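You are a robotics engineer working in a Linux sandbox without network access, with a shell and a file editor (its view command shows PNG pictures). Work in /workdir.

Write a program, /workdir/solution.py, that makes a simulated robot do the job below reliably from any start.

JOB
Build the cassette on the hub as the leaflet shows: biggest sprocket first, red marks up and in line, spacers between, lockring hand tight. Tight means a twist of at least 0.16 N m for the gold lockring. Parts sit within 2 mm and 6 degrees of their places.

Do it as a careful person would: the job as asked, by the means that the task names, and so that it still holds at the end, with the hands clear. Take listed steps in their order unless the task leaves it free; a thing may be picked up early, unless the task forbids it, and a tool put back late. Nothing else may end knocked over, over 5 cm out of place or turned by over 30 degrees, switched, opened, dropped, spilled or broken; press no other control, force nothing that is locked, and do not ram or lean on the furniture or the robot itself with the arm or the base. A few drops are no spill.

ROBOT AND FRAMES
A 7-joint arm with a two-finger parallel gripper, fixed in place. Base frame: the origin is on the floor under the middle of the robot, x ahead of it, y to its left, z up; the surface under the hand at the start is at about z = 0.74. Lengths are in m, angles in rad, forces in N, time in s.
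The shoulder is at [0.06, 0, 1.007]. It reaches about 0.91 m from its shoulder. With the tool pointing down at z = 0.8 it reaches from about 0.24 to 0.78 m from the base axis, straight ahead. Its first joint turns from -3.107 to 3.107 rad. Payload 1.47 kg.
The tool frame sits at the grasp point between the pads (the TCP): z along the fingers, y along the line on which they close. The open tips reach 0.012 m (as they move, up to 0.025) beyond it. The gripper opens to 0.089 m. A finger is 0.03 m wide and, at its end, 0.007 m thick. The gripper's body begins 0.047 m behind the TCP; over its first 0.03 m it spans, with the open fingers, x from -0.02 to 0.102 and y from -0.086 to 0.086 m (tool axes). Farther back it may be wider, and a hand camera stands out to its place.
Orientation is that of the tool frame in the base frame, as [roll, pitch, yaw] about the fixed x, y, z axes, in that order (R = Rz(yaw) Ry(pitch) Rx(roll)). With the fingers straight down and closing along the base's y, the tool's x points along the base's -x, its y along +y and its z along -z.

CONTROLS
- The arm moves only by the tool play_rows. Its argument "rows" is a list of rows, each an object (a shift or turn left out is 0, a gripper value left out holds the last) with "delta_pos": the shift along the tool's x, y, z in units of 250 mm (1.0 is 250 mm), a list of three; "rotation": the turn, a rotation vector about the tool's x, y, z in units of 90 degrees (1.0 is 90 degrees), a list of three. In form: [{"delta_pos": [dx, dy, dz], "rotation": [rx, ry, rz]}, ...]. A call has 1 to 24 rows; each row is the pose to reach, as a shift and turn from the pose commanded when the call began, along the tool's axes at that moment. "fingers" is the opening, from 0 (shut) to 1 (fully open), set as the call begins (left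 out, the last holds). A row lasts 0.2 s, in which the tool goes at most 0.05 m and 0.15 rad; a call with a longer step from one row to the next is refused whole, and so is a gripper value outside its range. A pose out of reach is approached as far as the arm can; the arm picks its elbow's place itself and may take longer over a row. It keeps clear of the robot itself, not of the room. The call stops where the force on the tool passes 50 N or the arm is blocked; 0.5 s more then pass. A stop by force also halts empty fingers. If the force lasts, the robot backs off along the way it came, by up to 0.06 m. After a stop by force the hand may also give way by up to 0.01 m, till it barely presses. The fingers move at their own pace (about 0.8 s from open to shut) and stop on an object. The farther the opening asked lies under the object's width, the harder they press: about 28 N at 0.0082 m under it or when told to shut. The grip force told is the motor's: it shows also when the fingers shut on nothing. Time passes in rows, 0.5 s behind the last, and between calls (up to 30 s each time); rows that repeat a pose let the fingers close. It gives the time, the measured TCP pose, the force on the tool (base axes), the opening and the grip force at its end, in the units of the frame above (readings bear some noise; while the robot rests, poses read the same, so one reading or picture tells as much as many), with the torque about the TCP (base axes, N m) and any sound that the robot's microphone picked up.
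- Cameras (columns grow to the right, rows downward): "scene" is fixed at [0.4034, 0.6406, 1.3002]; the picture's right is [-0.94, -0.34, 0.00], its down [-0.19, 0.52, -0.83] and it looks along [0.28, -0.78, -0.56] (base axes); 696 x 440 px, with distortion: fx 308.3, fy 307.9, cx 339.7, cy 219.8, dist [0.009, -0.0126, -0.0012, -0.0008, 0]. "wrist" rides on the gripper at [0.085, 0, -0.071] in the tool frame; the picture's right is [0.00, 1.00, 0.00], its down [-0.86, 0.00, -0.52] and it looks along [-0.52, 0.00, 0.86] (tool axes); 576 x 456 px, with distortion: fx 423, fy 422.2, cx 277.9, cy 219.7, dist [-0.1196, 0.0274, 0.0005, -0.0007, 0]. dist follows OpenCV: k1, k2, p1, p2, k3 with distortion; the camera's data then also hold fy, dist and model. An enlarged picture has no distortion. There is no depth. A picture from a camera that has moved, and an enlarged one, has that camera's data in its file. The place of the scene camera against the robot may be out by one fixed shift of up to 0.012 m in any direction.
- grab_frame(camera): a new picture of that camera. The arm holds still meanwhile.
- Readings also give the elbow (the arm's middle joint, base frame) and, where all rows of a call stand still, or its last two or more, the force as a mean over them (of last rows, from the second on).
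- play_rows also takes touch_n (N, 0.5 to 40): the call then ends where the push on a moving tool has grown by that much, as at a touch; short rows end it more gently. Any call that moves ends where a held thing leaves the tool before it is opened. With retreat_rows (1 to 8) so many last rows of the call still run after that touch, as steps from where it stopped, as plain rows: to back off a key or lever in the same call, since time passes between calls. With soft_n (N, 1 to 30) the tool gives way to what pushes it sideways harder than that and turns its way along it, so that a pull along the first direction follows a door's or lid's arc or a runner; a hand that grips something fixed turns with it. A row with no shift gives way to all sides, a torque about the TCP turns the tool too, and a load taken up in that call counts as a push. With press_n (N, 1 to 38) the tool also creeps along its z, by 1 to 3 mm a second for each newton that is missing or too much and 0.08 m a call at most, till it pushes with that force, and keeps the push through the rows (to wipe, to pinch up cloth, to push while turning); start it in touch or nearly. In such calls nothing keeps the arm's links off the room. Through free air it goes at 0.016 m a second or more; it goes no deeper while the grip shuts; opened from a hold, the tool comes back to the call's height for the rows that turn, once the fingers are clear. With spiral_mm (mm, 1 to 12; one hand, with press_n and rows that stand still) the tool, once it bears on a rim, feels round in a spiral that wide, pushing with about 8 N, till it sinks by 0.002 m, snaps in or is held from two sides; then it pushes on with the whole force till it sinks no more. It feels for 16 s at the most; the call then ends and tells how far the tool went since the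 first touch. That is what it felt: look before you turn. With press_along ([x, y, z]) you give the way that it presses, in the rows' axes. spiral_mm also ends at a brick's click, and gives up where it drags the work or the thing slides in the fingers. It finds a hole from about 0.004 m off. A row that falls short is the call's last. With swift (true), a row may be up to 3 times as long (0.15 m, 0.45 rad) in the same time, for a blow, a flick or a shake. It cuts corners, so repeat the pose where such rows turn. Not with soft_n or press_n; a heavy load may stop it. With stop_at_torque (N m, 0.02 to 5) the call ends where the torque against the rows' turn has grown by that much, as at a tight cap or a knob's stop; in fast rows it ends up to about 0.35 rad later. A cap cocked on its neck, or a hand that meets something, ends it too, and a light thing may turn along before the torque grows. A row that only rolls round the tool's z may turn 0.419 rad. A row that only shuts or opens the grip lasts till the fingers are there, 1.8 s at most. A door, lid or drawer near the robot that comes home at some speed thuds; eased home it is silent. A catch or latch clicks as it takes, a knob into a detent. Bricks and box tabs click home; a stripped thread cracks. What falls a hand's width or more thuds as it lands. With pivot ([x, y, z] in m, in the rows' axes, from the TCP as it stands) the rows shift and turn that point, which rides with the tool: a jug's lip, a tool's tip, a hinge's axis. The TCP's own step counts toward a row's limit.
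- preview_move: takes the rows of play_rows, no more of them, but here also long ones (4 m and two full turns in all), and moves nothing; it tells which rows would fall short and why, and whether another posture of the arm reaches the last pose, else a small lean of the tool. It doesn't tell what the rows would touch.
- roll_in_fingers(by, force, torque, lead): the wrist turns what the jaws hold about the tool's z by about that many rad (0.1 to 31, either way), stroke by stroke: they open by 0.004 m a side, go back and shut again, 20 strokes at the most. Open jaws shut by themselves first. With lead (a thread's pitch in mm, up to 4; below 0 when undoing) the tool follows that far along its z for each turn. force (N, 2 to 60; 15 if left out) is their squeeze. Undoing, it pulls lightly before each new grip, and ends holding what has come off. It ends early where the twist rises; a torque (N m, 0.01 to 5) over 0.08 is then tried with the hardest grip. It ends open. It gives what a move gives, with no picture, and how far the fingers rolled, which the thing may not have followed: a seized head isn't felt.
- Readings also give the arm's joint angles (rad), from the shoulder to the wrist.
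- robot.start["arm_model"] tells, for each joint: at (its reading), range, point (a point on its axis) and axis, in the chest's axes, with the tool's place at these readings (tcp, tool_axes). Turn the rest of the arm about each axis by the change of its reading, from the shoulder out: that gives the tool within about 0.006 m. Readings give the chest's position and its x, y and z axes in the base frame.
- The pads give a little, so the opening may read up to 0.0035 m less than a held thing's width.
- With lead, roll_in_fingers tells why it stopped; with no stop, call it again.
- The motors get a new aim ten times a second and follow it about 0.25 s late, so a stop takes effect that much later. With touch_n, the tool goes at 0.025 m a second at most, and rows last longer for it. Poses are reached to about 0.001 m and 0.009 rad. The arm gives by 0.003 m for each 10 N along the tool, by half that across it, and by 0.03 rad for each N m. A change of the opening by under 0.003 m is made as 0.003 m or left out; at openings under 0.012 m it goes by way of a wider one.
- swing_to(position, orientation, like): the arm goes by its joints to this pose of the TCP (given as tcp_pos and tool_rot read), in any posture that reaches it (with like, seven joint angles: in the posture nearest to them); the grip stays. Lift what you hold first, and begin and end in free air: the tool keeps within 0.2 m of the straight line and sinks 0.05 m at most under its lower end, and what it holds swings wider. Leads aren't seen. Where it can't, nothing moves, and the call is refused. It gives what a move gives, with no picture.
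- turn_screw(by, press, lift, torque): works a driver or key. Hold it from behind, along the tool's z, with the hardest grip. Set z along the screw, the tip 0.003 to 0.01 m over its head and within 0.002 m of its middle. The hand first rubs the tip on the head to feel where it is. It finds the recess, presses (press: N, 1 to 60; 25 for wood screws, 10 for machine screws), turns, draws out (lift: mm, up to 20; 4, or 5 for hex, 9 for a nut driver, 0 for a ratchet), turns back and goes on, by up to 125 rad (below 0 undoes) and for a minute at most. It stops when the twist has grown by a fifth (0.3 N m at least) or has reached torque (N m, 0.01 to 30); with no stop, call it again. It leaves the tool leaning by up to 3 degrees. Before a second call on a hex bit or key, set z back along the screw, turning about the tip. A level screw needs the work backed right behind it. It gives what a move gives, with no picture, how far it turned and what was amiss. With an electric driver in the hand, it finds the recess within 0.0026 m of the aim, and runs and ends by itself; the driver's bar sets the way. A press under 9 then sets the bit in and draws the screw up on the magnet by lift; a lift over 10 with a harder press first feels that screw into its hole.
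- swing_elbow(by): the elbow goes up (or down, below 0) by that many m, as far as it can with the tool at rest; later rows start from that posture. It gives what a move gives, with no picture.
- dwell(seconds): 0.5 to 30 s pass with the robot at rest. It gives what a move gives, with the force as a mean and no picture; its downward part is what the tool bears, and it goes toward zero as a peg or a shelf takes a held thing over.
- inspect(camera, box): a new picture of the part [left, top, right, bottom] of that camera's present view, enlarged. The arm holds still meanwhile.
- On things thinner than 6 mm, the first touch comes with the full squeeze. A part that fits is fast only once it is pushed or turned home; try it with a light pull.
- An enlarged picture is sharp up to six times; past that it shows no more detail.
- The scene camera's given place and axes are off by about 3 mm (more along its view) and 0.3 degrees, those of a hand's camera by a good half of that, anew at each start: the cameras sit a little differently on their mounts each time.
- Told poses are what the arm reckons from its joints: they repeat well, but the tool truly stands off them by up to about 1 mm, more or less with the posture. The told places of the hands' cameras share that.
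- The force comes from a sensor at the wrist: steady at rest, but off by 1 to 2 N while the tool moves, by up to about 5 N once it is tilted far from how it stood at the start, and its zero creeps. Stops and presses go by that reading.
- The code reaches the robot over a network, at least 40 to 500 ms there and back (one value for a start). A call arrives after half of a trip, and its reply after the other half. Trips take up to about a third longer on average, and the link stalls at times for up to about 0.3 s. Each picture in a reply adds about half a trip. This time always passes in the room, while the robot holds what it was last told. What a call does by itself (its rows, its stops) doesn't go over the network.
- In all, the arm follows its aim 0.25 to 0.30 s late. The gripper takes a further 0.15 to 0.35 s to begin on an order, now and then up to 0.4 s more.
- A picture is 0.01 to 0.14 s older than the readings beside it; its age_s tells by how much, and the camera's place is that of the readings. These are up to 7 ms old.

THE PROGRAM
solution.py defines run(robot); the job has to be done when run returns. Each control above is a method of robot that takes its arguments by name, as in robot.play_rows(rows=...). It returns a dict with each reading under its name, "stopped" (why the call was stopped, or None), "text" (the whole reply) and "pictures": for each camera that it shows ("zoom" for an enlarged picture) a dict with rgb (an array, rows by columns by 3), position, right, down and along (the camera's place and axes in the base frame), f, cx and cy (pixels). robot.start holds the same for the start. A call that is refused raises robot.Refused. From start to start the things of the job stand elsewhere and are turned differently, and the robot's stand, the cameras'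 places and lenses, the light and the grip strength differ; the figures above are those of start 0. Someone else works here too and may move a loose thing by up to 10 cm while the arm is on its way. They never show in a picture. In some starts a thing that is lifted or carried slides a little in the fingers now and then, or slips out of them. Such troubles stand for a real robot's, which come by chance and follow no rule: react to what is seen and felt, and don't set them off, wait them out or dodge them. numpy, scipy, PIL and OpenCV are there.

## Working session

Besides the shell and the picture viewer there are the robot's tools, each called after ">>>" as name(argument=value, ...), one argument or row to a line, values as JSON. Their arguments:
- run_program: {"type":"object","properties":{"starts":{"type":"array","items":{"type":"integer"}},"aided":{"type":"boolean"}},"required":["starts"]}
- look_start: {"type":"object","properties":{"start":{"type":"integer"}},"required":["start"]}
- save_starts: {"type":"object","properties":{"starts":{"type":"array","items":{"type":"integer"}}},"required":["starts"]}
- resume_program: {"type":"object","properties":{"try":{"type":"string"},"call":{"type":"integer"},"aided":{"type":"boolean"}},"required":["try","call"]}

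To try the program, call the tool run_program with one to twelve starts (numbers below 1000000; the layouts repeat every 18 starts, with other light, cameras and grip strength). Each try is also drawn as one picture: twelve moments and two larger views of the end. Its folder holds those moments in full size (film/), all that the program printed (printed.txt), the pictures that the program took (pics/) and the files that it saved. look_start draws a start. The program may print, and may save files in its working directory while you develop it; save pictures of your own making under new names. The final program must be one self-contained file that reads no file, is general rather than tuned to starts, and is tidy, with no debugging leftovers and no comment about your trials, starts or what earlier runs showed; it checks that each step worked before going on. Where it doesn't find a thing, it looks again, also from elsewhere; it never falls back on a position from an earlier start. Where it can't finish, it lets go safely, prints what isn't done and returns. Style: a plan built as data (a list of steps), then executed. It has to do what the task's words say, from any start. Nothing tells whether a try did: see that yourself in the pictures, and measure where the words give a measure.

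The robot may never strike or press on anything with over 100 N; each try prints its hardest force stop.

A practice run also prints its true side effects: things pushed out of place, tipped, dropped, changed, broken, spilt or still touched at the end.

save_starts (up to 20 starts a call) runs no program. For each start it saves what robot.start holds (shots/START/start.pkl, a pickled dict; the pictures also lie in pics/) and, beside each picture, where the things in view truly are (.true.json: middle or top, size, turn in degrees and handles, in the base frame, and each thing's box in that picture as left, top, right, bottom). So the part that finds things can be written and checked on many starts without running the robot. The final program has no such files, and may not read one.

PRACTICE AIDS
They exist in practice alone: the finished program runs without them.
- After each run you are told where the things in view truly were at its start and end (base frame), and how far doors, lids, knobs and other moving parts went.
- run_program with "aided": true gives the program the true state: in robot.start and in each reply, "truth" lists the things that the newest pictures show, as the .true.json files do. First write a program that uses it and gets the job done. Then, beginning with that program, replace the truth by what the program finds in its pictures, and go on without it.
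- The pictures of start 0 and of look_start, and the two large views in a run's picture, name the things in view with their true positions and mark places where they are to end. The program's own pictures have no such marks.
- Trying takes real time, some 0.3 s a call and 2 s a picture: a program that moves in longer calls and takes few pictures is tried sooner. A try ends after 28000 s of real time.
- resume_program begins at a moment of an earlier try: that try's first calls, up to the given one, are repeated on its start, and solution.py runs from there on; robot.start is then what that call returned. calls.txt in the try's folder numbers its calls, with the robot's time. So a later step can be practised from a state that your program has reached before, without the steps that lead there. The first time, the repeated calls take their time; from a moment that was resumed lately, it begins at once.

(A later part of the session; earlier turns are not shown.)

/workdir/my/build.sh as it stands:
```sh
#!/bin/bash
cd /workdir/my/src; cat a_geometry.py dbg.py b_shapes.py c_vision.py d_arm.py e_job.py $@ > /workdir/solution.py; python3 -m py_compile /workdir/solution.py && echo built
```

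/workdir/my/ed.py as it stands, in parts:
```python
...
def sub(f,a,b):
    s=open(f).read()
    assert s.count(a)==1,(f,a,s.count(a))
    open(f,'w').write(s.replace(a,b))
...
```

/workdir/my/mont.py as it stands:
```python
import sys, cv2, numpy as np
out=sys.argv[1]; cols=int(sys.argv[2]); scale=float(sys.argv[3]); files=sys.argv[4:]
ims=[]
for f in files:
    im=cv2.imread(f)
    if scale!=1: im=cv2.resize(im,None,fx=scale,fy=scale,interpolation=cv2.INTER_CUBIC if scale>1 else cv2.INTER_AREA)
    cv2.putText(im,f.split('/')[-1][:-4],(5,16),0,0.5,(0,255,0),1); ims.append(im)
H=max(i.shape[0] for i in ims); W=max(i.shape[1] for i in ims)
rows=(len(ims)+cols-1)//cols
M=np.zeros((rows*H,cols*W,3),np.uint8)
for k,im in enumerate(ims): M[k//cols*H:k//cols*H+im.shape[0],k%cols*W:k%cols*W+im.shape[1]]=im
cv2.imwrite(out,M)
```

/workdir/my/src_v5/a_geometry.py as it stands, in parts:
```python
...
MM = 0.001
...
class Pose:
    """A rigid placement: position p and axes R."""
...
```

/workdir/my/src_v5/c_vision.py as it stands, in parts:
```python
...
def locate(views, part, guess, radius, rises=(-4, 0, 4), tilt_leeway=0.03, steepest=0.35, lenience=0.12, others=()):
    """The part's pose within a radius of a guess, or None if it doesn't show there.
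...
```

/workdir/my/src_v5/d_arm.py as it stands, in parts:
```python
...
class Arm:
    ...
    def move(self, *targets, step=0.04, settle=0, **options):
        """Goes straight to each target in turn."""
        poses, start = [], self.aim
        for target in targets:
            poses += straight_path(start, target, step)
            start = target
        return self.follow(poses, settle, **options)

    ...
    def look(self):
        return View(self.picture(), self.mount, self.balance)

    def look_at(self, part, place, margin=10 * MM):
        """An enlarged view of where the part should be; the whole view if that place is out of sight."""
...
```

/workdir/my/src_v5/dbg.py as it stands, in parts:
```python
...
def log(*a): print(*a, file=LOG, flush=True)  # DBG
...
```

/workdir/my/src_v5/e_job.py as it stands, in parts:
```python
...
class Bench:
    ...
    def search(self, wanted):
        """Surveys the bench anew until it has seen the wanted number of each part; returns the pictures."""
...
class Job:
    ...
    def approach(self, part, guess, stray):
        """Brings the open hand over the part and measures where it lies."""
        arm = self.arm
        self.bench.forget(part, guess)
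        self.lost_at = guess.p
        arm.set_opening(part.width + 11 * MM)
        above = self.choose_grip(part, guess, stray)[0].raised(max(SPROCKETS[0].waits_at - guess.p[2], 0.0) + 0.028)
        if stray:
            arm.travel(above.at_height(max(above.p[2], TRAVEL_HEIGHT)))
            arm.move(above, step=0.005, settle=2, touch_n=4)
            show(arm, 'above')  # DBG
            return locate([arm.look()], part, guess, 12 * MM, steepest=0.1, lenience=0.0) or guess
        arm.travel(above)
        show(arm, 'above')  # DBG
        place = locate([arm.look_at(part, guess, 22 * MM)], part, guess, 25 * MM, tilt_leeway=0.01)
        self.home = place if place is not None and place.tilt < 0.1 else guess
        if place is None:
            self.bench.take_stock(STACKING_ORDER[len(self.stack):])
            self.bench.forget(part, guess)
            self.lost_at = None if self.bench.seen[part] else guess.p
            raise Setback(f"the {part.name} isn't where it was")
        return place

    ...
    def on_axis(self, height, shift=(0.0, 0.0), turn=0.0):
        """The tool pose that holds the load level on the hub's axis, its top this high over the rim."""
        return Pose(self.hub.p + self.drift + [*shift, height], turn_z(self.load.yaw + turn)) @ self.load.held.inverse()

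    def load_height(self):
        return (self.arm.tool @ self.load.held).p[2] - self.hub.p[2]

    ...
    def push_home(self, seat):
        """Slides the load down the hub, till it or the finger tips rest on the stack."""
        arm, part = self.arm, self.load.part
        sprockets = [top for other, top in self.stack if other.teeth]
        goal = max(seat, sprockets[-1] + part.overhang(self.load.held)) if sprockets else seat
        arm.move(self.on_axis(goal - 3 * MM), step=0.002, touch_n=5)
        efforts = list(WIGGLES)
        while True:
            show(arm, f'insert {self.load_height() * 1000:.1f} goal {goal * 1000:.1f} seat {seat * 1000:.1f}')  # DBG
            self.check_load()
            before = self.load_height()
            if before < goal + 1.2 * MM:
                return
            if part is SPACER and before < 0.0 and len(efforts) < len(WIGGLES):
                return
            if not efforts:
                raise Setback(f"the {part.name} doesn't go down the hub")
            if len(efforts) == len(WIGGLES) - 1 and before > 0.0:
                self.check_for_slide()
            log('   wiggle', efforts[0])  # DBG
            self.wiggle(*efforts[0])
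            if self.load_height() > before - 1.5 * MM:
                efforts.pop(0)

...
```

```bash
cd /workdir/my; cat > /tmp/e2.py <<'E'
import sys; sys.path.insert(0,'/workdir/my')
from ed import *
f='e_job.py'
sub(f,'''        """Slides the load down the hub, till it or the finger tips rest on the stack."""
''','''        """Slides the load down the hub, till it or the finger tips are at the stack.

        If that takes it well onto the splines, it stops a little short: a finger tip that meets a tooth can jolt.
        """
''')
sub(f,'''        arm.move(self.on_axis(goal - 3 * MM), step=0.002, touch_n=5)
''','''        end = goal + (1.3 if goal < -2 * MM else -3) * MM
        for _ in range(3):
            if arm.move(self.on_axis(end), step=0.002, touch_n=5) or self.load_height() > -2 * MM:
                break
''')
sub(f,"            if before < goal + 1.2 * MM:","            if before < max(goal, end) + 1.2 * MM:")
sub(f,'''            return locate([arm.look()], part, guess, 12 * MM, steepest=0.1, lenience=0.0) or guess
''','''            view = arm.look() if part.teeth else arm.look_at(part, guess, 14 * MM)
            return (locate([view], part, guess, 12 * MM, steepest=0.1, lenience=0.0)
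                    or locate([view], part, Pose(guess.p), 12 * MM, steepest=0.1, lenience=0.0) or guess)
''')
E
python3 /tmp/e2.py && ./build.sh
```

```text
built
```

>>> run_program(
  starts=[2034,2037,2041,2044,2045,2048],
)

```text
start 2034: the program ran to its end; ended at 903 s after 455 calls; force stops 0; side effects: none; picture: runs/064_start2034/film.png
truly, at the start (base frame, m): twenty-one tooth sprocket middle [0.326, 0.022, 0.777], turned -108.0 degrees; blue spacer middle [0.299, -0.325, 0.771], turned -85.0 degrees; nineteen tooth sprocket middle [0.32, -0.092, 0.777], turned -105.0 degrees; blue spacer middle [0.305, -0.389, 0.771], turned -85.0 degrees; seventeen tooth sprocket middle [0.316, -0.194, 0.777], turned -69.0 degrees; blue spacer middle [0.31, -0.453, 0.771], turned -85.0 degrees; sixteen tooth sprocket middle [0.438, 0.022, 0.777], turned -120.0 degrees; blue spacer middle [0.362, -0.319, 0.771], turned -85.0 degrees; fifteen tooth sprocket middle [0.426, -0.078, 0.777], turned -84.0 degrees; blue spacer middle [0.368, -0.383, 0.771], turned -85.0 degrees; fourteen tooth sprocket middle [0.418, -0.18, 0.777], turned -75.0 degrees; blue spacer middle [0.374, -0.447, 0.771], turned -85.0 degrees; thirteen tooth sprocket middle [0.532, 0.012, 0.777], turned -113.0 degrees; blue spacer middle [0.426, -0.313, 0.771], turned -85.0 degrees; twelve tooth sprocket middle [0.522, -0.084, 0.777], turned -122.0 degrees; blue spacer middle [0.432, -0.377, 0.771], turned -85.0 degrees
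truly, at the end (base frame, m): twenty-one tooth sprocket middle [0.552, -0.34, 0.825], turned -90.0 degrees; blue spacer middle [0.552, -0.341, 0.852], turned -30.0 degrees; nineteen tooth sprocket middle [0.552, -0.34, 0.829], turned -90.0 degrees; seventeen tooth sprocket middle [0.552, -0.34, 0.833], turned -91.0 degrees; blue spacer middle [0.553, -0.341, 0.856], turned -30.0 degrees; sixteen tooth sprocket middle [0.552, -0.34, 0.837], turned -90.0 degrees; fifteen tooth sprocket middle [0.552, -0.34, 0.842], turned -90.0 degrees; fourteen tooth sprocket middle [0.552, -0.34, 0.846], turned -90.0 degrees; thirteen tooth sprocket middle [0.552, -0.34, 0.85], turned -90.0 degrees; twelve tooth sprocket middle [0.552, -0.34, 0.854], turned -90.0 degrees; eleven tooth sprocket middle [0.552, -0.34, 0.858], turned -90.0 degrees; gold lockring middle [0.552, -0.341, 0.862], turned -115.0 degrees; spacer board middle [0.368, -0.383, 0.757], turned -85.0 degrees; leaflet middle [0.77, -0.188, 0.873], turned -98.0 degrees; white parts box lid flap middle [0.432, -0.507, 0.741], turned to 0.0 degrees (shut 90.0, open 0.0); sprocket board middle [0.422, -0.084, 0.76], turned -91.0 degrees
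truly, parts that move: white parts box lid flap turns from 90 (shut) to 0 (open) degrees: 0 at the start, 0 to 0 on the way, 0 at the end
The cassette is built and its lockring is tight.

start 2037: the program ran to its end; ended at 939 s after 477 calls; force stops 0; side effects: none; picture: runs/064_start2037/film.png
truly, at the start (base frame, m): twenty-one tooth sprocket middle [0.366, 0.298, 0.777], turned -61.0 degrees; blue spacer middle [0.595, 0.083, 0.771], turned -44.0 degrees; nineteen tooth sprocket middle [0.444, 0.215, 0.777], turned -59.0 degrees; blue spacer middle [0.642, 0.039, 0.771], turned -44.0 degrees; seventeen tooth sprocket middle [0.515, 0.142, 0.777], turned -23.0 degrees; blue spacer middle [0.688, -0.006, 0.771], turned -44.0 degrees; sixteen tooth sprocket middle [0.444, 0.379, 0.777], turned -73.0 degrees; blue spacer middle [0.64, 0.129, 0.771], turned -44.0 degrees; fifteen tooth sprocket middle [0.508, 0.302, 0.777], turned -38.0 degrees; blue spacer middle [0.686, 0.085, 0.771], turned -44.0 degrees; fourteen tooth sprocket middle [0.576, 0.226, 0.777], turned -29.0 degrees; blue spacer middle [0.732, 0.041, 0.771], turned -44.0 degrees; thirteen tooth sprocket middle [0.515, 0.44, 0.777], turned -66.0 degrees; blue spacer middle [0.684, 0.175, 0.771], turned -44.0 degrees; twelve tooth sprocket middle [0.578, 0.367, 0.777], turned -76.0 degrees; blue spacer middle [0.73, 0.131, 0.771], turned -44.0 degrees
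truly, at the end (base frame, m): twenty-one tooth sprocket middle [0.772, 0.221, 0.825], turned -45.0 degrees; blue spacer middle [0.773, 0.22, 0.852], turned -70.0 degrees; nineteen tooth sprocket middle [0.772, 0.221, 0.829], turned -45.0 degrees; seventeen tooth sprocket middle [0.772, 0.221, 0.833], turned -44.0 degrees; blue spacer middle [0.772, 0.221, 0.856], turned 9.0 degrees; sixteen tooth sprocket middle [0.772, 0.221, 0.837], turned -45.0 degrees; fifteen tooth sprocket middle [0.772, 0.221, 0.842], turned -45.0 degrees; fourteen tooth sprocket middle [0.772, 0.221, 0.846], turned -45.0 degrees; thirteen tooth sprocket middle [0.772, 0.221, 0.85], turned -45.0 degrees; twelve tooth sprocket middle [0.772, 0.221, 0.854], turned -45.0 degrees; eleven tooth sprocket middle [0.772, 0.219, 0.86], turned -49.0 degrees; gold lockring middle [0.773, 0.22, 0.863], turned -45.0 degrees; spacer board middle [0.685, 0.085, 0.757], turned -44.0 degrees; sprocket board middle [0.509, 0.294, 0.76], turned -45.0 degrees; white parts box lid flap middle [0.805, 0.018, 0.741], turned to 0.0 degrees (shut 90.0, open 0.0); leaflet middle [0.873, 0.414, 0.873], turned -44.0 degrees
truly, parts that move: white parts box lid flap turns from 90 (shut) to 0 (open) degrees: 0 at the start, 0 to 0 on the way, 0 at the end
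The cassette is built and its lockring is tight.

start 2041: the program ran to its end; ended at 903 s after 499 calls; force stops 0; side effects: none; picture: runs/064_start2041/film.png
truly, at the start (base frame, m): twenty-one tooth sprocket middle [0.378, 0.313, 0.777], turned -62.0 degrees; blue spacer middle [0.584, 0.062, 0.771], turned -39.0 degrees; nineteen tooth sprocket middle [0.456, 0.23, 0.777], turned -59.0 degrees; blue spacer middle [0.633, 0.021, 0.771], turned -39.0 degrees; seventeen tooth sprocket middle [0.527, 0.156, 0.777], turned -23.0 degrees; blue spacer middle [0.683, -0.019, 0.771], turned -39.0 degrees; sixteen tooth sprocket middle [0.456, 0.394, 0.777], turned -74.0 degrees; blue spacer middle [0.624, 0.112, 0.771], turned -39.0 degrees; fifteen tooth sprocket middle [0.52, 0.316, 0.777], turned -38.0 degrees; blue spacer middle [0.674, 0.071, 0.771], turned -39.0 degrees; fourteen tooth sprocket middle [0.588, 0.24, 0.777], turned -29.0 degrees; blue spacer middle [0.723, 0.03, 0.771], turned -39.0 degrees; thirteen tooth sprocket middle [0.528, 0.455, 0.777], turned -67.0 degrees; blue spacer middle [0.665, 0.161, 0.771], turned -39.0 degrees; twelve tooth sprocket middle [0.59, 0.381, 0.777], turned -76.0 degrees; blue spacer middle [0.714, 0.121, 0.771], turned -39.0 degrees
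truly, at the end (base frame, m): twenty-one tooth sprocket middle [0.772, 0.221, 0.825], turned -44.0 degrees; blue spacer middle [0.772, 0.221, 0.852], turned -70.0 degrees; nineteen tooth sprocket middle [0.772, 0.221, 0.829], turned -45.0 degrees; seventeen tooth sprocket middle [0.772, 0.221, 0.833], turned -44.0 degrees; blue spacer middle [0.773, 0.221, 0.856], turned 21.0 degrees; sixteen tooth sprocket middle [0.772, 0.221, 0.837], turned -45.0 degrees; fifteen tooth sprocket middle [0.772, 0.221, 0.842], turned -44.0 degrees; fourteen tooth sprocket middle [0.772, 0.221, 0.846], turned -45.0 degrees; thirteen tooth sprocket middle [0.772, 0.221, 0.85], turned -44.0 degrees; twelve tooth sprocket middle [0.772, 0.221, 0.854], turned -45.0 degrees; eleven tooth sprocket middle [0.772, 0.221, 0.858], turned -45.0 degrees; gold lockring middle [0.772, 0.22, 0.862], turned -147.0 degrees; spacer board middle [0.673, 0.071, 0.757], turned -39.0 degrees; sprocket board middle [0.521, 0.309, 0.76], turned -45.0 degrees; white parts box lid flap middle [0.805, 0.018, 0.741], turned to 0.0 degrees (shut 90.0, open 0.0); leaflet middle [0.875, 0.432, 0.873], turned -34.0 degrees
truly, parts that move: white parts box lid flap turns from 90 (shut) to 0 (open) degrees: 0 at the start, 0 to 0 on the way, 0 at the end
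Trying to screw the lockring tight: the fingers aren't on the lockring
Trying to screw the lockring tight: it slipped out of the fingers
The cassette is built and its lockring is tight.

start 2044: the program ran to its end; ended at 778 s after 451 calls; force stops 0; side effects: none; picture: runs/064_start2044/film.png
truly, at the start (base frame, m): twenty-one tooth sprocket middle [0.272, 0.349, 0.777], turned -62.0 degrees; blue spacer middle [0.468, 0.096, 0.771], turned -42.0 degrees; nineteen tooth sprocket middle [0.35, 0.265, 0.777], turned -59.0 degrees; blue spacer middle [0.516, 0.053, 0.771], turned -42.0 degrees; seventeen tooth sprocket middle [0.421, 0.192, 0.777], turned -23.0 degrees; blue spacer middle [0.563, 0.011, 0.771], turned -42.0 degrees; sixteen tooth sprocket middle [0.35, 0.429, 0.777], turned -74.0 degrees; blue spacer middle [0.511, 0.144, 0.771], turned -42.0 degrees; fifteen tooth sprocket middle [0.414, 0.352, 0.777], turned -38.0 degrees; blue spacer middle [0.559, 0.101, 0.771], turned -42.0 degrees; fourteen tooth sprocket middle [0.481, 0.275, 0.777], turned -29.0 degrees; blue spacer middle [0.606, 0.058, 0.771], turned -42.0 degrees; thirteen tooth sprocket middle [0.422, 0.49, 0.777], turned -67.0 degrees; blue spacer middle [0.554, 0.191, 0.771], turned -42.0 degrees; twelve tooth sprocket middle [0.484, 0.417, 0.777], turned -76.0 degrees; blue spacer middle [0.602, 0.148, 0.771], turned -42.0 degrees
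truly, at the end (base frame, m): twenty-one tooth sprocket middle [0.666, 0.256, 0.825], turned -45.0 degrees; blue spacer middle [0.667, 0.256, 0.852], turned 20.0 degrees; nineteen tooth sprocket middle [0.666, 0.256, 0.829], turned -44.0 degrees; seventeen tooth sprocket middle [0.666, 0.256, 0.833], turned -45.0 degrees; blue spacer middle [0.667, 0.256, 0.856], turned -70.0 degrees; sixteen tooth sprocket middle [0.666, 0.256, 0.837], turned -45.0 degrees; fifteen tooth sprocket middle [0.666, 0.256, 0.842], turned -44.0 degrees; fourteen tooth sprocket middle [0.666, 0.256, 0.846], turned -45.0 degrees; thirteen tooth sprocket middle [0.666, 0.256, 0.85], turned -44.0 degrees; twelve tooth sprocket middle [0.666, 0.257, 0.854], turned -45.0 degrees; eleven tooth sprocket middle [0.666, 0.257, 0.858], turned -45.0 degrees; gold lockring middle [0.666, 0.257, 0.862], turned 55.0 degrees; spacer board middle [0.558, 0.101, 0.757], turned -42.0 degrees; leaflet middle [0.706, 0.435, 0.873], turned -42.0 degrees; sprocket board middle [0.415, 0.344, 0.76], turned -45.0 degrees; white parts box lid flap middle [0.699, 0.053, 0.741], turned to 0.0 degrees (shut 90.0, open 0.0)
truly, parts that move: white parts box lid flap turns from 90 (shut) to 0 (open) degrees: 0 at the start, 0 to 0 on the way, 0 at the end
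The cassette is built and its lockring is tight.

start 2045: the program ran to its end; ended at 888 s after 510 calls; force stops 0; side effects: none; picture: runs/064_start2045/film.png
truly, at the start (base frame, m): twenty-one tooth sprocket middle [0.364, 0.379, 0.777], turned -64.0 degrees; blue spacer middle [0.574, 0.151, 0.771], turned -43.0 degrees; nineteen tooth sprocket middle [0.438, 0.293, 0.777], turned -62.0 degrees; blue spacer middle [0.621, 0.108, 0.771], turned -43.0 degrees; seventeen tooth sprocket middle [0.505, 0.216, 0.777], turned -26.0 degrees; blue spacer middle [0.668, 0.064, 0.771], turned -43.0 degrees; sixteen tooth sprocket middle [0.445, 0.457, 0.777], turned -76.0 degrees; blue spacer middle [0.618, 0.198, 0.771], turned -43.0 degrees; fifteen tooth sprocket middle [0.505, 0.376, 0.777], turned -40.0 degrees; blue spacer middle [0.665, 0.155, 0.771], turned -43.0 degrees; fourteen tooth sprocket middle [0.57, 0.297, 0.777], turned -32.0 degrees; blue spacer middle [0.711, 0.111, 0.771], turned -43.0 degrees; thirteen tooth sprocket middle [0.52, 0.514, 0.777], turned -69.0 degrees; blue spacer middle [0.661, 0.245, 0.771], turned -43.0 degrees; twelve tooth sprocket middle [0.579, 0.438, 0.777], turned -79.0 degrees; blue spacer middle [0.708, 0.202, 0.771], turned -43.0 degrees
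truly, at the end (base frame, m): twenty-one tooth sprocket middle [0.772, 0.292, 0.825], turned -45.0 degrees; nineteen tooth sprocket middle [0.772, 0.291, 0.829], turned -44.0 degrees; seventeen tooth sprocket middle [0.772, 0.292, 0.833], turned -45.0 degrees; blue spacer middle [0.772, 0.291, 0.856], turned -70.0 degrees; sixteen tooth sprocket middle [0.772, 0.291, 0.837], turned -45.0 degrees; fifteen tooth sprocket middle [0.772, 0.292, 0.842], turned -45.0 degrees; fourteen tooth sprocket middle [0.772, 0.292, 0.846], turned -45.0 degrees; thirteen tooth sprocket middle [0.772, 0.291, 0.85], turned -45.0 degrees; twelve tooth sprocket middle [0.772, 0.291, 0.854], turned -45.0 degrees; eleven tooth sprocket middle [0.772, 0.292, 0.858], turned -45.0 degrees; gold lockring middle [0.773, 0.291, 0.862], turned -45.0 degrees; spacer board middle [0.664, 0.155, 0.757], turned -43.0 degrees; sprocket board middle [0.506, 0.369, 0.76], turned -47.0 degrees; white parts box lid flap middle [0.805, 0.089, 0.741], turned to 0.0 degrees (shut 90.0, open 0.0); white parts box lid middle [0.865, 0.029, 0.741], turned to -0.0 degrees (shut 90.0, open 0.0); leaflet middle [0.8, 0.537, 0.873], turned -40.0 degrees
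truly, parts that move: white parts box lid flap turns from 90 (shut) to 0 (open) degrees: 0 at the start, 0 to 0 on the way, 0 at the end; white parts box lid turns from 90 (shut) to 0 (open) degrees: -0 at the start, -0 to -0 on the way, -0 at the end
The cassette is built and its lockring is tight.

start 2048: the program ran to its end; ended at 912 s after 534 calls; force stops 0; side effects: none; picture: runs/064_start2048/film.png
truly, at the start (base frame, m): twenty-one tooth sprocket middle [0.366, 0.376, 0.777], turned -66.0 degrees; blue spacer middle [0.578, 0.138, 0.771], turned -43.0 degrees; nineteen tooth sprocket middle [0.437, 0.287, 0.777], turned -64.0 degrees; blue spacer middle [0.625, 0.094, 0.771], turned -43.0 degrees; seventeen tooth sprocket middle [0.502, 0.209, 0.777], turned -27.0 degrees; blue spacer middle [0.672, 0.05, 0.771], turned -43.0 degrees; sixteen tooth sprocket middle [0.45, 0.451, 0.777], turned -78.0 degrees; blue spacer middle [0.621, 0.184, 0.771], turned -43.0 degrees; fifteen tooth sprocket middle [0.507, 0.368, 0.777], turned -42.0 degrees; blue spacer middle [0.668, 0.141, 0.771], turned -43.0 degrees; fourteen tooth sprocket middle [0.569, 0.287, 0.777], turned -33.0 degrees; blue spacer middle [0.715, 0.097, 0.771], turned -43.0 degrees; thirteen tooth sprocket middle [0.526, 0.506, 0.777], turned -71.0 degrees; blue spacer middle [0.665, 0.231, 0.771], turned -43.0 degrees; twelve tooth sprocket middle [0.583, 0.428, 0.777], turned -81.0 degrees; blue spacer middle [0.712, 0.188, 0.771], turned -43.0 degrees
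truly, at the end (base frame, m): twenty-one tooth sprocket middle [0.772, 0.292, 0.825], turned -45.0 degrees; blue spacer middle [0.773, 0.292, 0.852], turned 19.0 degrees; nineteen tooth sprocket middle [0.772, 0.292, 0.829], turned -45.0 degrees; seventeen tooth sprocket middle [0.772, 0.292, 0.833], turned -46.0 degrees; blue spacer middle [0.772, 0.291, 0.856], turned -70.0 degrees; sixteen tooth sprocket middle [0.772, 0.291, 0.837], turned -45.0 degrees; fifteen tooth sprocket middle [0.772, 0.291, 0.842], turned -44.0 degrees; fourteen tooth sprocket middle [0.772, 0.292, 0.846], turned -45.0 degrees; thirteen tooth sprocket middle [0.772, 0.292, 0.85], turned -45.0 degrees; twelve tooth sprocket middle [0.772, 0.291, 0.854], turned -45.0 degrees; eleven tooth sprocket middle [0.772, 0.291, 0.858], turned -45.0 degrees; gold lockring middle [0.773, 0.291, 0.862], turned -30.0 degrees; spacer board middle [0.668, 0.141, 0.757], turned -43.0 degrees; sprocket board middle [0.508, 0.361, 0.76], turned -49.0 degrees; white parts box lid flap middle [0.805, 0.089, 0.741], turned to 0.0 degrees (shut 90.0, open 0.0); white parts box lid middle [0.865, 0.029, 0.741], turned to -0.0 degrees (shut 90.0, open 0.0)
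truly, parts that move: white parts box lid flap turns from 90 (shut) to 0 (open) degrees: 0 at the start, 0 to 0 on the way, 0 at the end; white parts box lid turns from 90 (shut) to 0 (open) degrees: -0 at the start, -0 to -0 on the way, -0 at the end
The cassette is built and its lockring is tight.
```

```bash
cd /workdir/my; ./sm.sh 064_start2037 | tail -7; awk '/===== put on spacer 8/,/===== screw/' /workdir/runs/064_start2037/log.txt | grep -v "note: ..mean force" | sed 's/err.*F \[/F [/; s/ q \[.*//' | cut -c1-170 | grep -v "above\|grip:\|sight\|weight\|down "; tail -12 /workdir/runs/064_start2037/log.txt | grep -v "note: ..mean force" | sed 's/err.*F \[/F [/' | cut -c1-170; ls /workdir/runs/064_start2037/pics/*.png | tail -32 | xargs -n1 basename | tr '\n' ' '
```

```text
spacer 7: w-38/-3 L16 wt0.40 d0.1,-0.2 g-1.9 > -1.9 lies [ 0.04 -0.31 -5.86]
12T: w51/2 L16 wt0.40 TILT4 d0.1,-0.2 g1.3 > 0.9 S-0.00/0.70
spacer 8: w43/-3 L16 wt0.50 d0.1,-0.2 g2.4 > 2.1 lies [-0.55 -0.22 -2.86]
11T: w30/5 L16 wt0.30 TILT4 d0.0,-0.2 g4.8 > 1.8 HUB0.56 S0.51/0.70
lockring: w18/-3 L16 wt0.20 g14.5 > 15.5 HUB0.37 lies [ 0.09 0.09 14.31]
screw the:stroke 27.0 1.04999999 14.3 13.8 13.7 13.3 13.0 12.6 12.2 11.9 11.5 11.2 10.8 10.3 9.9 9.8 9.3 NA (30.70:0.29) held0.24
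take the :
===== put on spacer 8
   locate spacer [687.05  -5.72 772.14] yaw 0.0 tilt [-0.21  0.02] share 0.84 True shift [0.36 0.3  1.14] level 0.00
  grip t 612.2 p [688.   -7.5 793.1] F [-0.5, -0.6, 0.3] T [0.08, -0.06, 0.02] w 0.0412 g 28.0
  awkward? strain 0.0 lean 16 roll 0 overhang 6.4
   hub [771.79 219.99 858.95] yaw -134.9 tilt [0.02 0.01] share 0.92 moved [-0.03 -0.22  0.24]
   locate spacer [709.45 198.02 887.16] yaw 63.5 tilt [-0.54 -0.9 ] share 0.81 True shift [ 0.26 -0.06  0.03] level 0.00
  over t 622.6 p [773.8 219.8 897.3] F [-0.2, -0.8, -0.2] T [0.12, -0.05, 0.01] w 0.0409 g 27.9
   locate spacer [772.11 219.09 876.42] yaw 63.5 tilt [ 0.26 -0.05] share 0.78 True shift [ 0.07  0.02 -0.  ] level 0.00
   drift [ 0.44 -0.03 -0.01] side [ 0.06 -0.17  0.  ] share 0.86
  hover t 625.7 p [773.5 220.4 885.5] F [-0.2, -0.8, -0.1] T [0.12, -0.05, 0.01] w 0.0409 g 27.1
  off axis [-0.12  0.17  5.62]
  insert 2.1 goal 2.4 seat -1.9 t 627.2 p [773.7 220.3 882. ] F [-0.8, -1.1, 3.4] T [0.17, 0.02, 0.02] w 0.0409 g 27.9
   hub [772.07 220.07 858.96] yaw -135.0 tilt [ 0.01 -0.01] share 0.90 moved [0.29 0.08 0.01]
   rim blue 0.00
   locate spacer [771.53 219.85 856.1 ] yaw -135.0 tilt [-0.56 -0.02] share 0.77 True shift [-0.55 -0.22 -2.86] level 0.00
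  lies at [-0.55 -0.22 -2.86] seat -1.9
===== put on the 11-tooth sprocket
   locate 11-tooth sprocket [638.39 294.26 777.06] yaw -150.5 tilt [0.02 0.  ] share 0.93 True shift [-0.98 -0.57  0.56] level 0.00
  grip t 644.1 p [642.6 293.4 798.8] F [-0.5, -0.7, 0.4] T [0.14, -0.08, 0.02] w 0.0468 g 27.5
  awkward? strain 0.0 lean 16 roll 0 overhang 5.1
   hub [771.96 220.1  858.81] yaw -135.0 tilt [0.01 0.  ] share 0.91 moved [ 0.18  0.11 -0.14]
   locate 11-tooth sprocket [705.94 205.62 889.31] yaw -136.3 tilt [-1.64  3.82] share 0.94 True shift [ 1.64 -0.31  2.49] level 0.00
  over t 653.5 p [774.6 218.9 895.1] F [-0.2, -0.7, -0.3] T [0.1, -0.05, 0.0] w 0.0468 g 27.5
   locate 11-tooth sprocket [771.43 219.21 875.84] yaw -134.9 tilt [0.09 0.02] share 0.91 True shift [0.03 0.   0.02] level 0.00
   drift [-0.03 -0.2   0.01] side [ 0.04 -0.18 -0.  ] share 0.78
  hover t 656.6 p [775.  218.8 882.9] F [-0.3, -1.0, 0.1] T [0.12, -0.07, 0.01] w 0.0468 g 27.6
  off axis [-0.18 -0.45  4.95]
  insert 1.8 goal 4.8 seat -0.1 t 657.9 p [775.3 217.4 879.7] F [0.3, -2.4, 0.9] T [0.04, -0.07, 0.0] w 0.0468 g 27.3
   hub [771.96 220.05 859.25] yaw -134.9 tilt [0.01 0.  ] share 0.56 moved [-0.   -0.05  0.44]
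  seat: 0.51 over, share 0.70 [-0.33 -1.46  4.16]
===== put on the lockring
   locate lockring [769.66 100.52 761.37] yaw -0.0 tilt [-0.11 -0.07] share 0.83 True shift [-0.72  0.83  1.87] level 0.00
  grip t 677.3 p [771.6  99.7 780.4] F [-0.2, -0.7, -0.1] T [0.09, -0.06, 0.01] w 0.0392 g 27.8
  awkward? strain 0.0 lean 16 roll 0 overhang 8.6
   hub [771.73 219.95 858.85] yaw -135.0 tilt [0.01 0.01] share 0.75 moved [-0.23 -0.15  0.04]
   locate lockring [708.99 196.91 899.45] yaw 30.1 tilt [-0.01  0.36] share 0.85 True shift [-0.21 -0.87  0.09] level 0.00
  over t 686.6 p [773.9 220.5 907.3] F [-0.2, -0.9, -0.5] T [0.12, -0.04, 0.01] w 0.0392 g 27.9
   locate lockring [772.2  219.32 888.31] yaw 30.1 tilt [-0.27  0.24] share 0.83 True shift [-0.01 -0.   -0.01] level 0.00
  hover t 689.5 p [774.2 220.8 894.9] F [0.0, -0.2, -0.8] T [0.15, -0.04, 0.0] w 0.0392 g 28.0
  off axis [ 0.05  0.05 17.09]
   note: ["stopped in row 4: the force on the tool changed by as much as was asked; the commanded pose now lies on the row's line, as far along as the tool got"]
  insert 15.5 goal 14.5 seat 14.5 t 691.4 p [774.2 221.1 893.3] F [-0.2, -0.2, 0.2] T [0.14, -0.04, 0.02] w 0.0392 g 28.0
   hub [771.98 220.12 858.77] yaw -135.1 tilt [-0. -0.] share 0.37 moved [ 0.25  0.17 -0.08]
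   locate lockring [771.82 220.04 873.15] yaw -135.0 tilt [-0.04 -0.07] share 0.92 True shift [ 0.09  0.09 -0.19] level 0.00
  lies at [ 0.09  0.09 14.31] seat 14.5
===== screw the lockring tight
  ring at 9.34
  regrip t 930.1 p [772.2 217.9 889.7] F [2.5, -0.9, -0.1] T [0.11, -0.03, -0.04] w 0.0389 g 27.6 q [ 0.39 -1.22]
   note: ['stopped in row 11: the torque grew by the amount asked; the commanded pose is now the measured one']
   not arrived [ -0.86  -1.12  -0.43  -3.16  -5.26 898.54] stopped in row 11: the torque grew by the amount asked; the commanded pose is now the measured one
  turned 30.60 twist -0.10 t 933.0 p [770.  219.5 889.2] F [0.6, -1.3, 0.3] T [0.11, -0.08, -0.12] w 0.0389 g 28.0 q [-0.17  0.16]
  turned 30.70 twist 0.29 t 934.9 p [770.  219.7 889.4] F [-2.2, -2.6, -0.1] T [0.01, 0.03, 0.27] w 0.0389 g 27.6 q [-0.22  0.27]
  held 0.24
===== take the hand away
355_zoom.png 362_wrist.png 365_zoom.png 371_zoom.png 372_zoom.png 374_zoom.png 381_zoom.png 384_zoom.png 390_zoom.png 391_zoom.png 393_zoom.png 399_wrist.png 403_zoom.png 409_zoom.png 410_zoom.png 412_zoom.png 418_zoom.png 422_zoom.png 428_zoom.png 436_zoom.png 445_zoom.png 451_zoom.png 460_zoom.png 466_zoom.png 472_zoom.png 479_zoom.png 486_zoom.png 494_zoom.png 503_zoom.png 511_zoom.png 517_zoom.png 526_zoom.png 
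```

```bash
cd /workdir/my; ./sm.sh 064_start2041 | tail -3;  grep -v "note: ..mean force" /workdir/runs/064_start2041/log.txt | grep -B7 -A3 TROUBLE | sed 's/ q \[.*//' | cut -c1-200
```

```text
lockring: w-4/-3 L16 wt-0.10 g14.5 > 14.3 HUB0.40 lies [-0.05 0.18 13.98]
screw the:stroke 27.0 1.04999999 13.6 13.2 12.9 12.5 12.6 11.9 11.6 10.9 10.8 10.4 10.2 9.7 9.6 8.9 8.7 8.3 7.9 7.5 NA 7.5 (38.10:0.15) NA (38.30:0.19) !the fingers aren't on the lockring! !it slipped out of the fingers!stroke 27.0 1.04999999 7.2 (0.10:0.20) NA (0.20:0.28) NA held0.26
take the :
  regrip t 871.7 p [772.6 219.9 890.1] err [ 0.71  0.19  0.42 -3.28  0.19 -2.08] F [2.6, -0.6, -0.4] T [0.1, 0.01, 0.02] w 0.0388 g 27.6
  turned 37.90 twist -0.01 t 873.4 p [772.3 219.7 890.1] err [ 0.53 -0.04  0.73  0.11 -5.28 -1.36] F [4.3, 0.3, 0.4] T [0.18, -0.03, 0.01] w 0.0388 g 27.7
  turned 38.00 twist -0.04 t 874.8 p [772.2 219.7 890.1] err [ 0.55 -0.08  0.75 -0.41 -5.27  0.64] F [1.6, -0.8, 1.6] T [0.15, -0.01, -0.02] w 0.0388 g 27.9
  turned 38.10 twist 0.15 t 876.1 p [772.1 219.5 890.1] err [ 0.56 -0.34  0.77 -1.36 -5.98  5.19] F [2.0, -0.7, 2.0] T [0.09, -0.02, 0.17] w 0.0388 g 28.6
  turned 38.20 twist 0.02 t 877.5 p [770.8 218.3 891.6] err [-0.63 -1.61  2.28 -1.81  3.04 -1.09] F [-4.5, -3.8, 4.5] T [0.0, 0.07, 0.05] w 0.0376 g 24.4
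   not arrived [-1.04 -1.69  4.2  -2.62  0.4   4.46] None
  turned 38.30 twist 0.19 t 879.4 p [770.3 218.3 893.5] err [-1.04 -1.69  4.2  -2.62  0.4   4.46] F [-4.8, -4.3, 6.5] T [0.03, 0.18, 0.22] w 0.0364 g 26.6
TROUBLE the fingers aren't on the lockring
   note: ['stopped in row 1: the held thing left the tool; the commanded pose is now the measured one']
  SLIPPED t 881.0 p [769.8 220.6 896.8] err [0. 0. 0. 0. 0. 0.] F [-1.1, -0.6, 1.5] T [0.06, -0.05, -0.01] w 0.0284 g 0.1
TROUBLE it slipped out of the fingers
  stroke 27.0 1.0499999999999998
   locate lockring [772.22 221.11 866.76] yaw -0.0 tilt [-0.01 -0.03] share 0.92 True shift [ 0.06  0.18 -0.84] level 0.00
  ring at 7.16
```

```bash
cd /workdir/my; cat > t_seat.py <<'E'
import glob,re,numpy as np
R=[]
for f in sorted(glob.glob('/workdir/runs/0[3-6]*/log.txt')):
    if not any(k in f for k in ('038','051','052','064')): continue
    step=''
    for l in open(f):
        if l.startswith('====='): step=l[13:25]
        if l.startswith('   hub'): hs=float(re.search(r'share ([\d.]+)',l)[1])
        m=re.search(r'seat: ([-\d.]+) over, share ([\d.]+) \[(.*)\]',l)
        if m and float(m[2])>0.37:
            v=[float(x) for x in m[3].split()]
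            R.append((round(float(np.hypot(*v[:2])),2),float(m[1]),float(m[2]),hs,f.split('/')[3],step))
R.sort(reverse=True); print(len(R)); print(*R[:10],sep='\n'); print('11T'); print(*[r[:5] for r in R if '11' in r[5]],sep='\n')
E
python3 t_seat.py; P=/workdir/runs/064_start2037/pics; python3 mont.py /tmp/m1.png 3 1 $P/399_wrist.png $P/409_zoom.png $P/526_zoom.png
```

```text
230
(1.5, 0.51, 0.7, 0.56, '064_start2037', 'the 11-tooth')
(0.73, -0.1, 0.62, 0.63, '052_start2031', 'the 12-tooth')
(0.67, -0.27, 0.59, 0.86, '051_start2019', 'the 12-tooth')
(0.67, -0.39, 0.67, 0.66, '038_start101', 'the 12-tooth')
(0.64, -0.44, 0.46, 0.67, '064_start2048', 'the 13-tooth')
(0.59, 0.39, 0.83, 0.66, '064_start2041', 'the 11-tooth')
(0.57, -0.07, 0.66, 0.71, '038_start111', 'the 12-tooth')
(0.54, -0.19, 0.65, 0.69, '064_start2048', 'the 12-tooth')
(0.53, 0.77, 0.79, 0.55, '038_start103', 'the 11-tooth')
(0.5, 0.28, 0.87, 0.63, '038_start102', 'the 11-tooth')
11T
(1.5, 0.51, 0.7, 0.56, '064_start2037')
(0.59, 0.39, 0.83, 0.66, '064_start2041')
(0.53, 0.77, 0.79, 0.55, '038_start103')
(0.5, 0.28, 0.87, 0.63, '038_start102')
(0.5, -0.28, 0.85, 0.77, '051_start2019')
(0.47, 0.14, 0.86, 0.61, '064_start2045')
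(0.46, 0.08, 0.87, 0.71, '052_start2028')
(0.45, 0.72, 0.75, 0.55, '052_start2031')
(0.42, 0.06, 0.87, 0.64, '052_start2032')
(0.42, -0.26, 0.85, 0.64, '064_start2044')
(0.4, -0.1, 0.84, 0.79, '051_start2020')
(0.37, -0.31, 0.86, 0.64, '064_start2048')
(0.36, 0.67, 0.88, 0.67, '038_start101')
(0.35, 0.02, 0.86, 0.72, '038_start111')
(0.32, -0.08, 0.91, 0.76, '052_start2030')
(0.32, -0.33, 0.91, 0.87, '051_start2026')
(0.31, 0.04, 0.85, 0.64, '052_start2029')
(0.28, -0.17, 0.91, 0.67, '038_start100')
(0.27, 0.9, 0.78, 0.57, '052_start2020')
(0.24, 0.4, 0.73, 0.55, '038_start106')
(0.24, -0.8, 0.82, 0.51, '064_start2034')
(0.23, 0.15, 0.85, 0.66, '038_start105')
(0.17, -0.43, 0.88, 0.69, '052_start2033')
(0.06, -1.22, 0.83, 0.57, '052_start2023')
```

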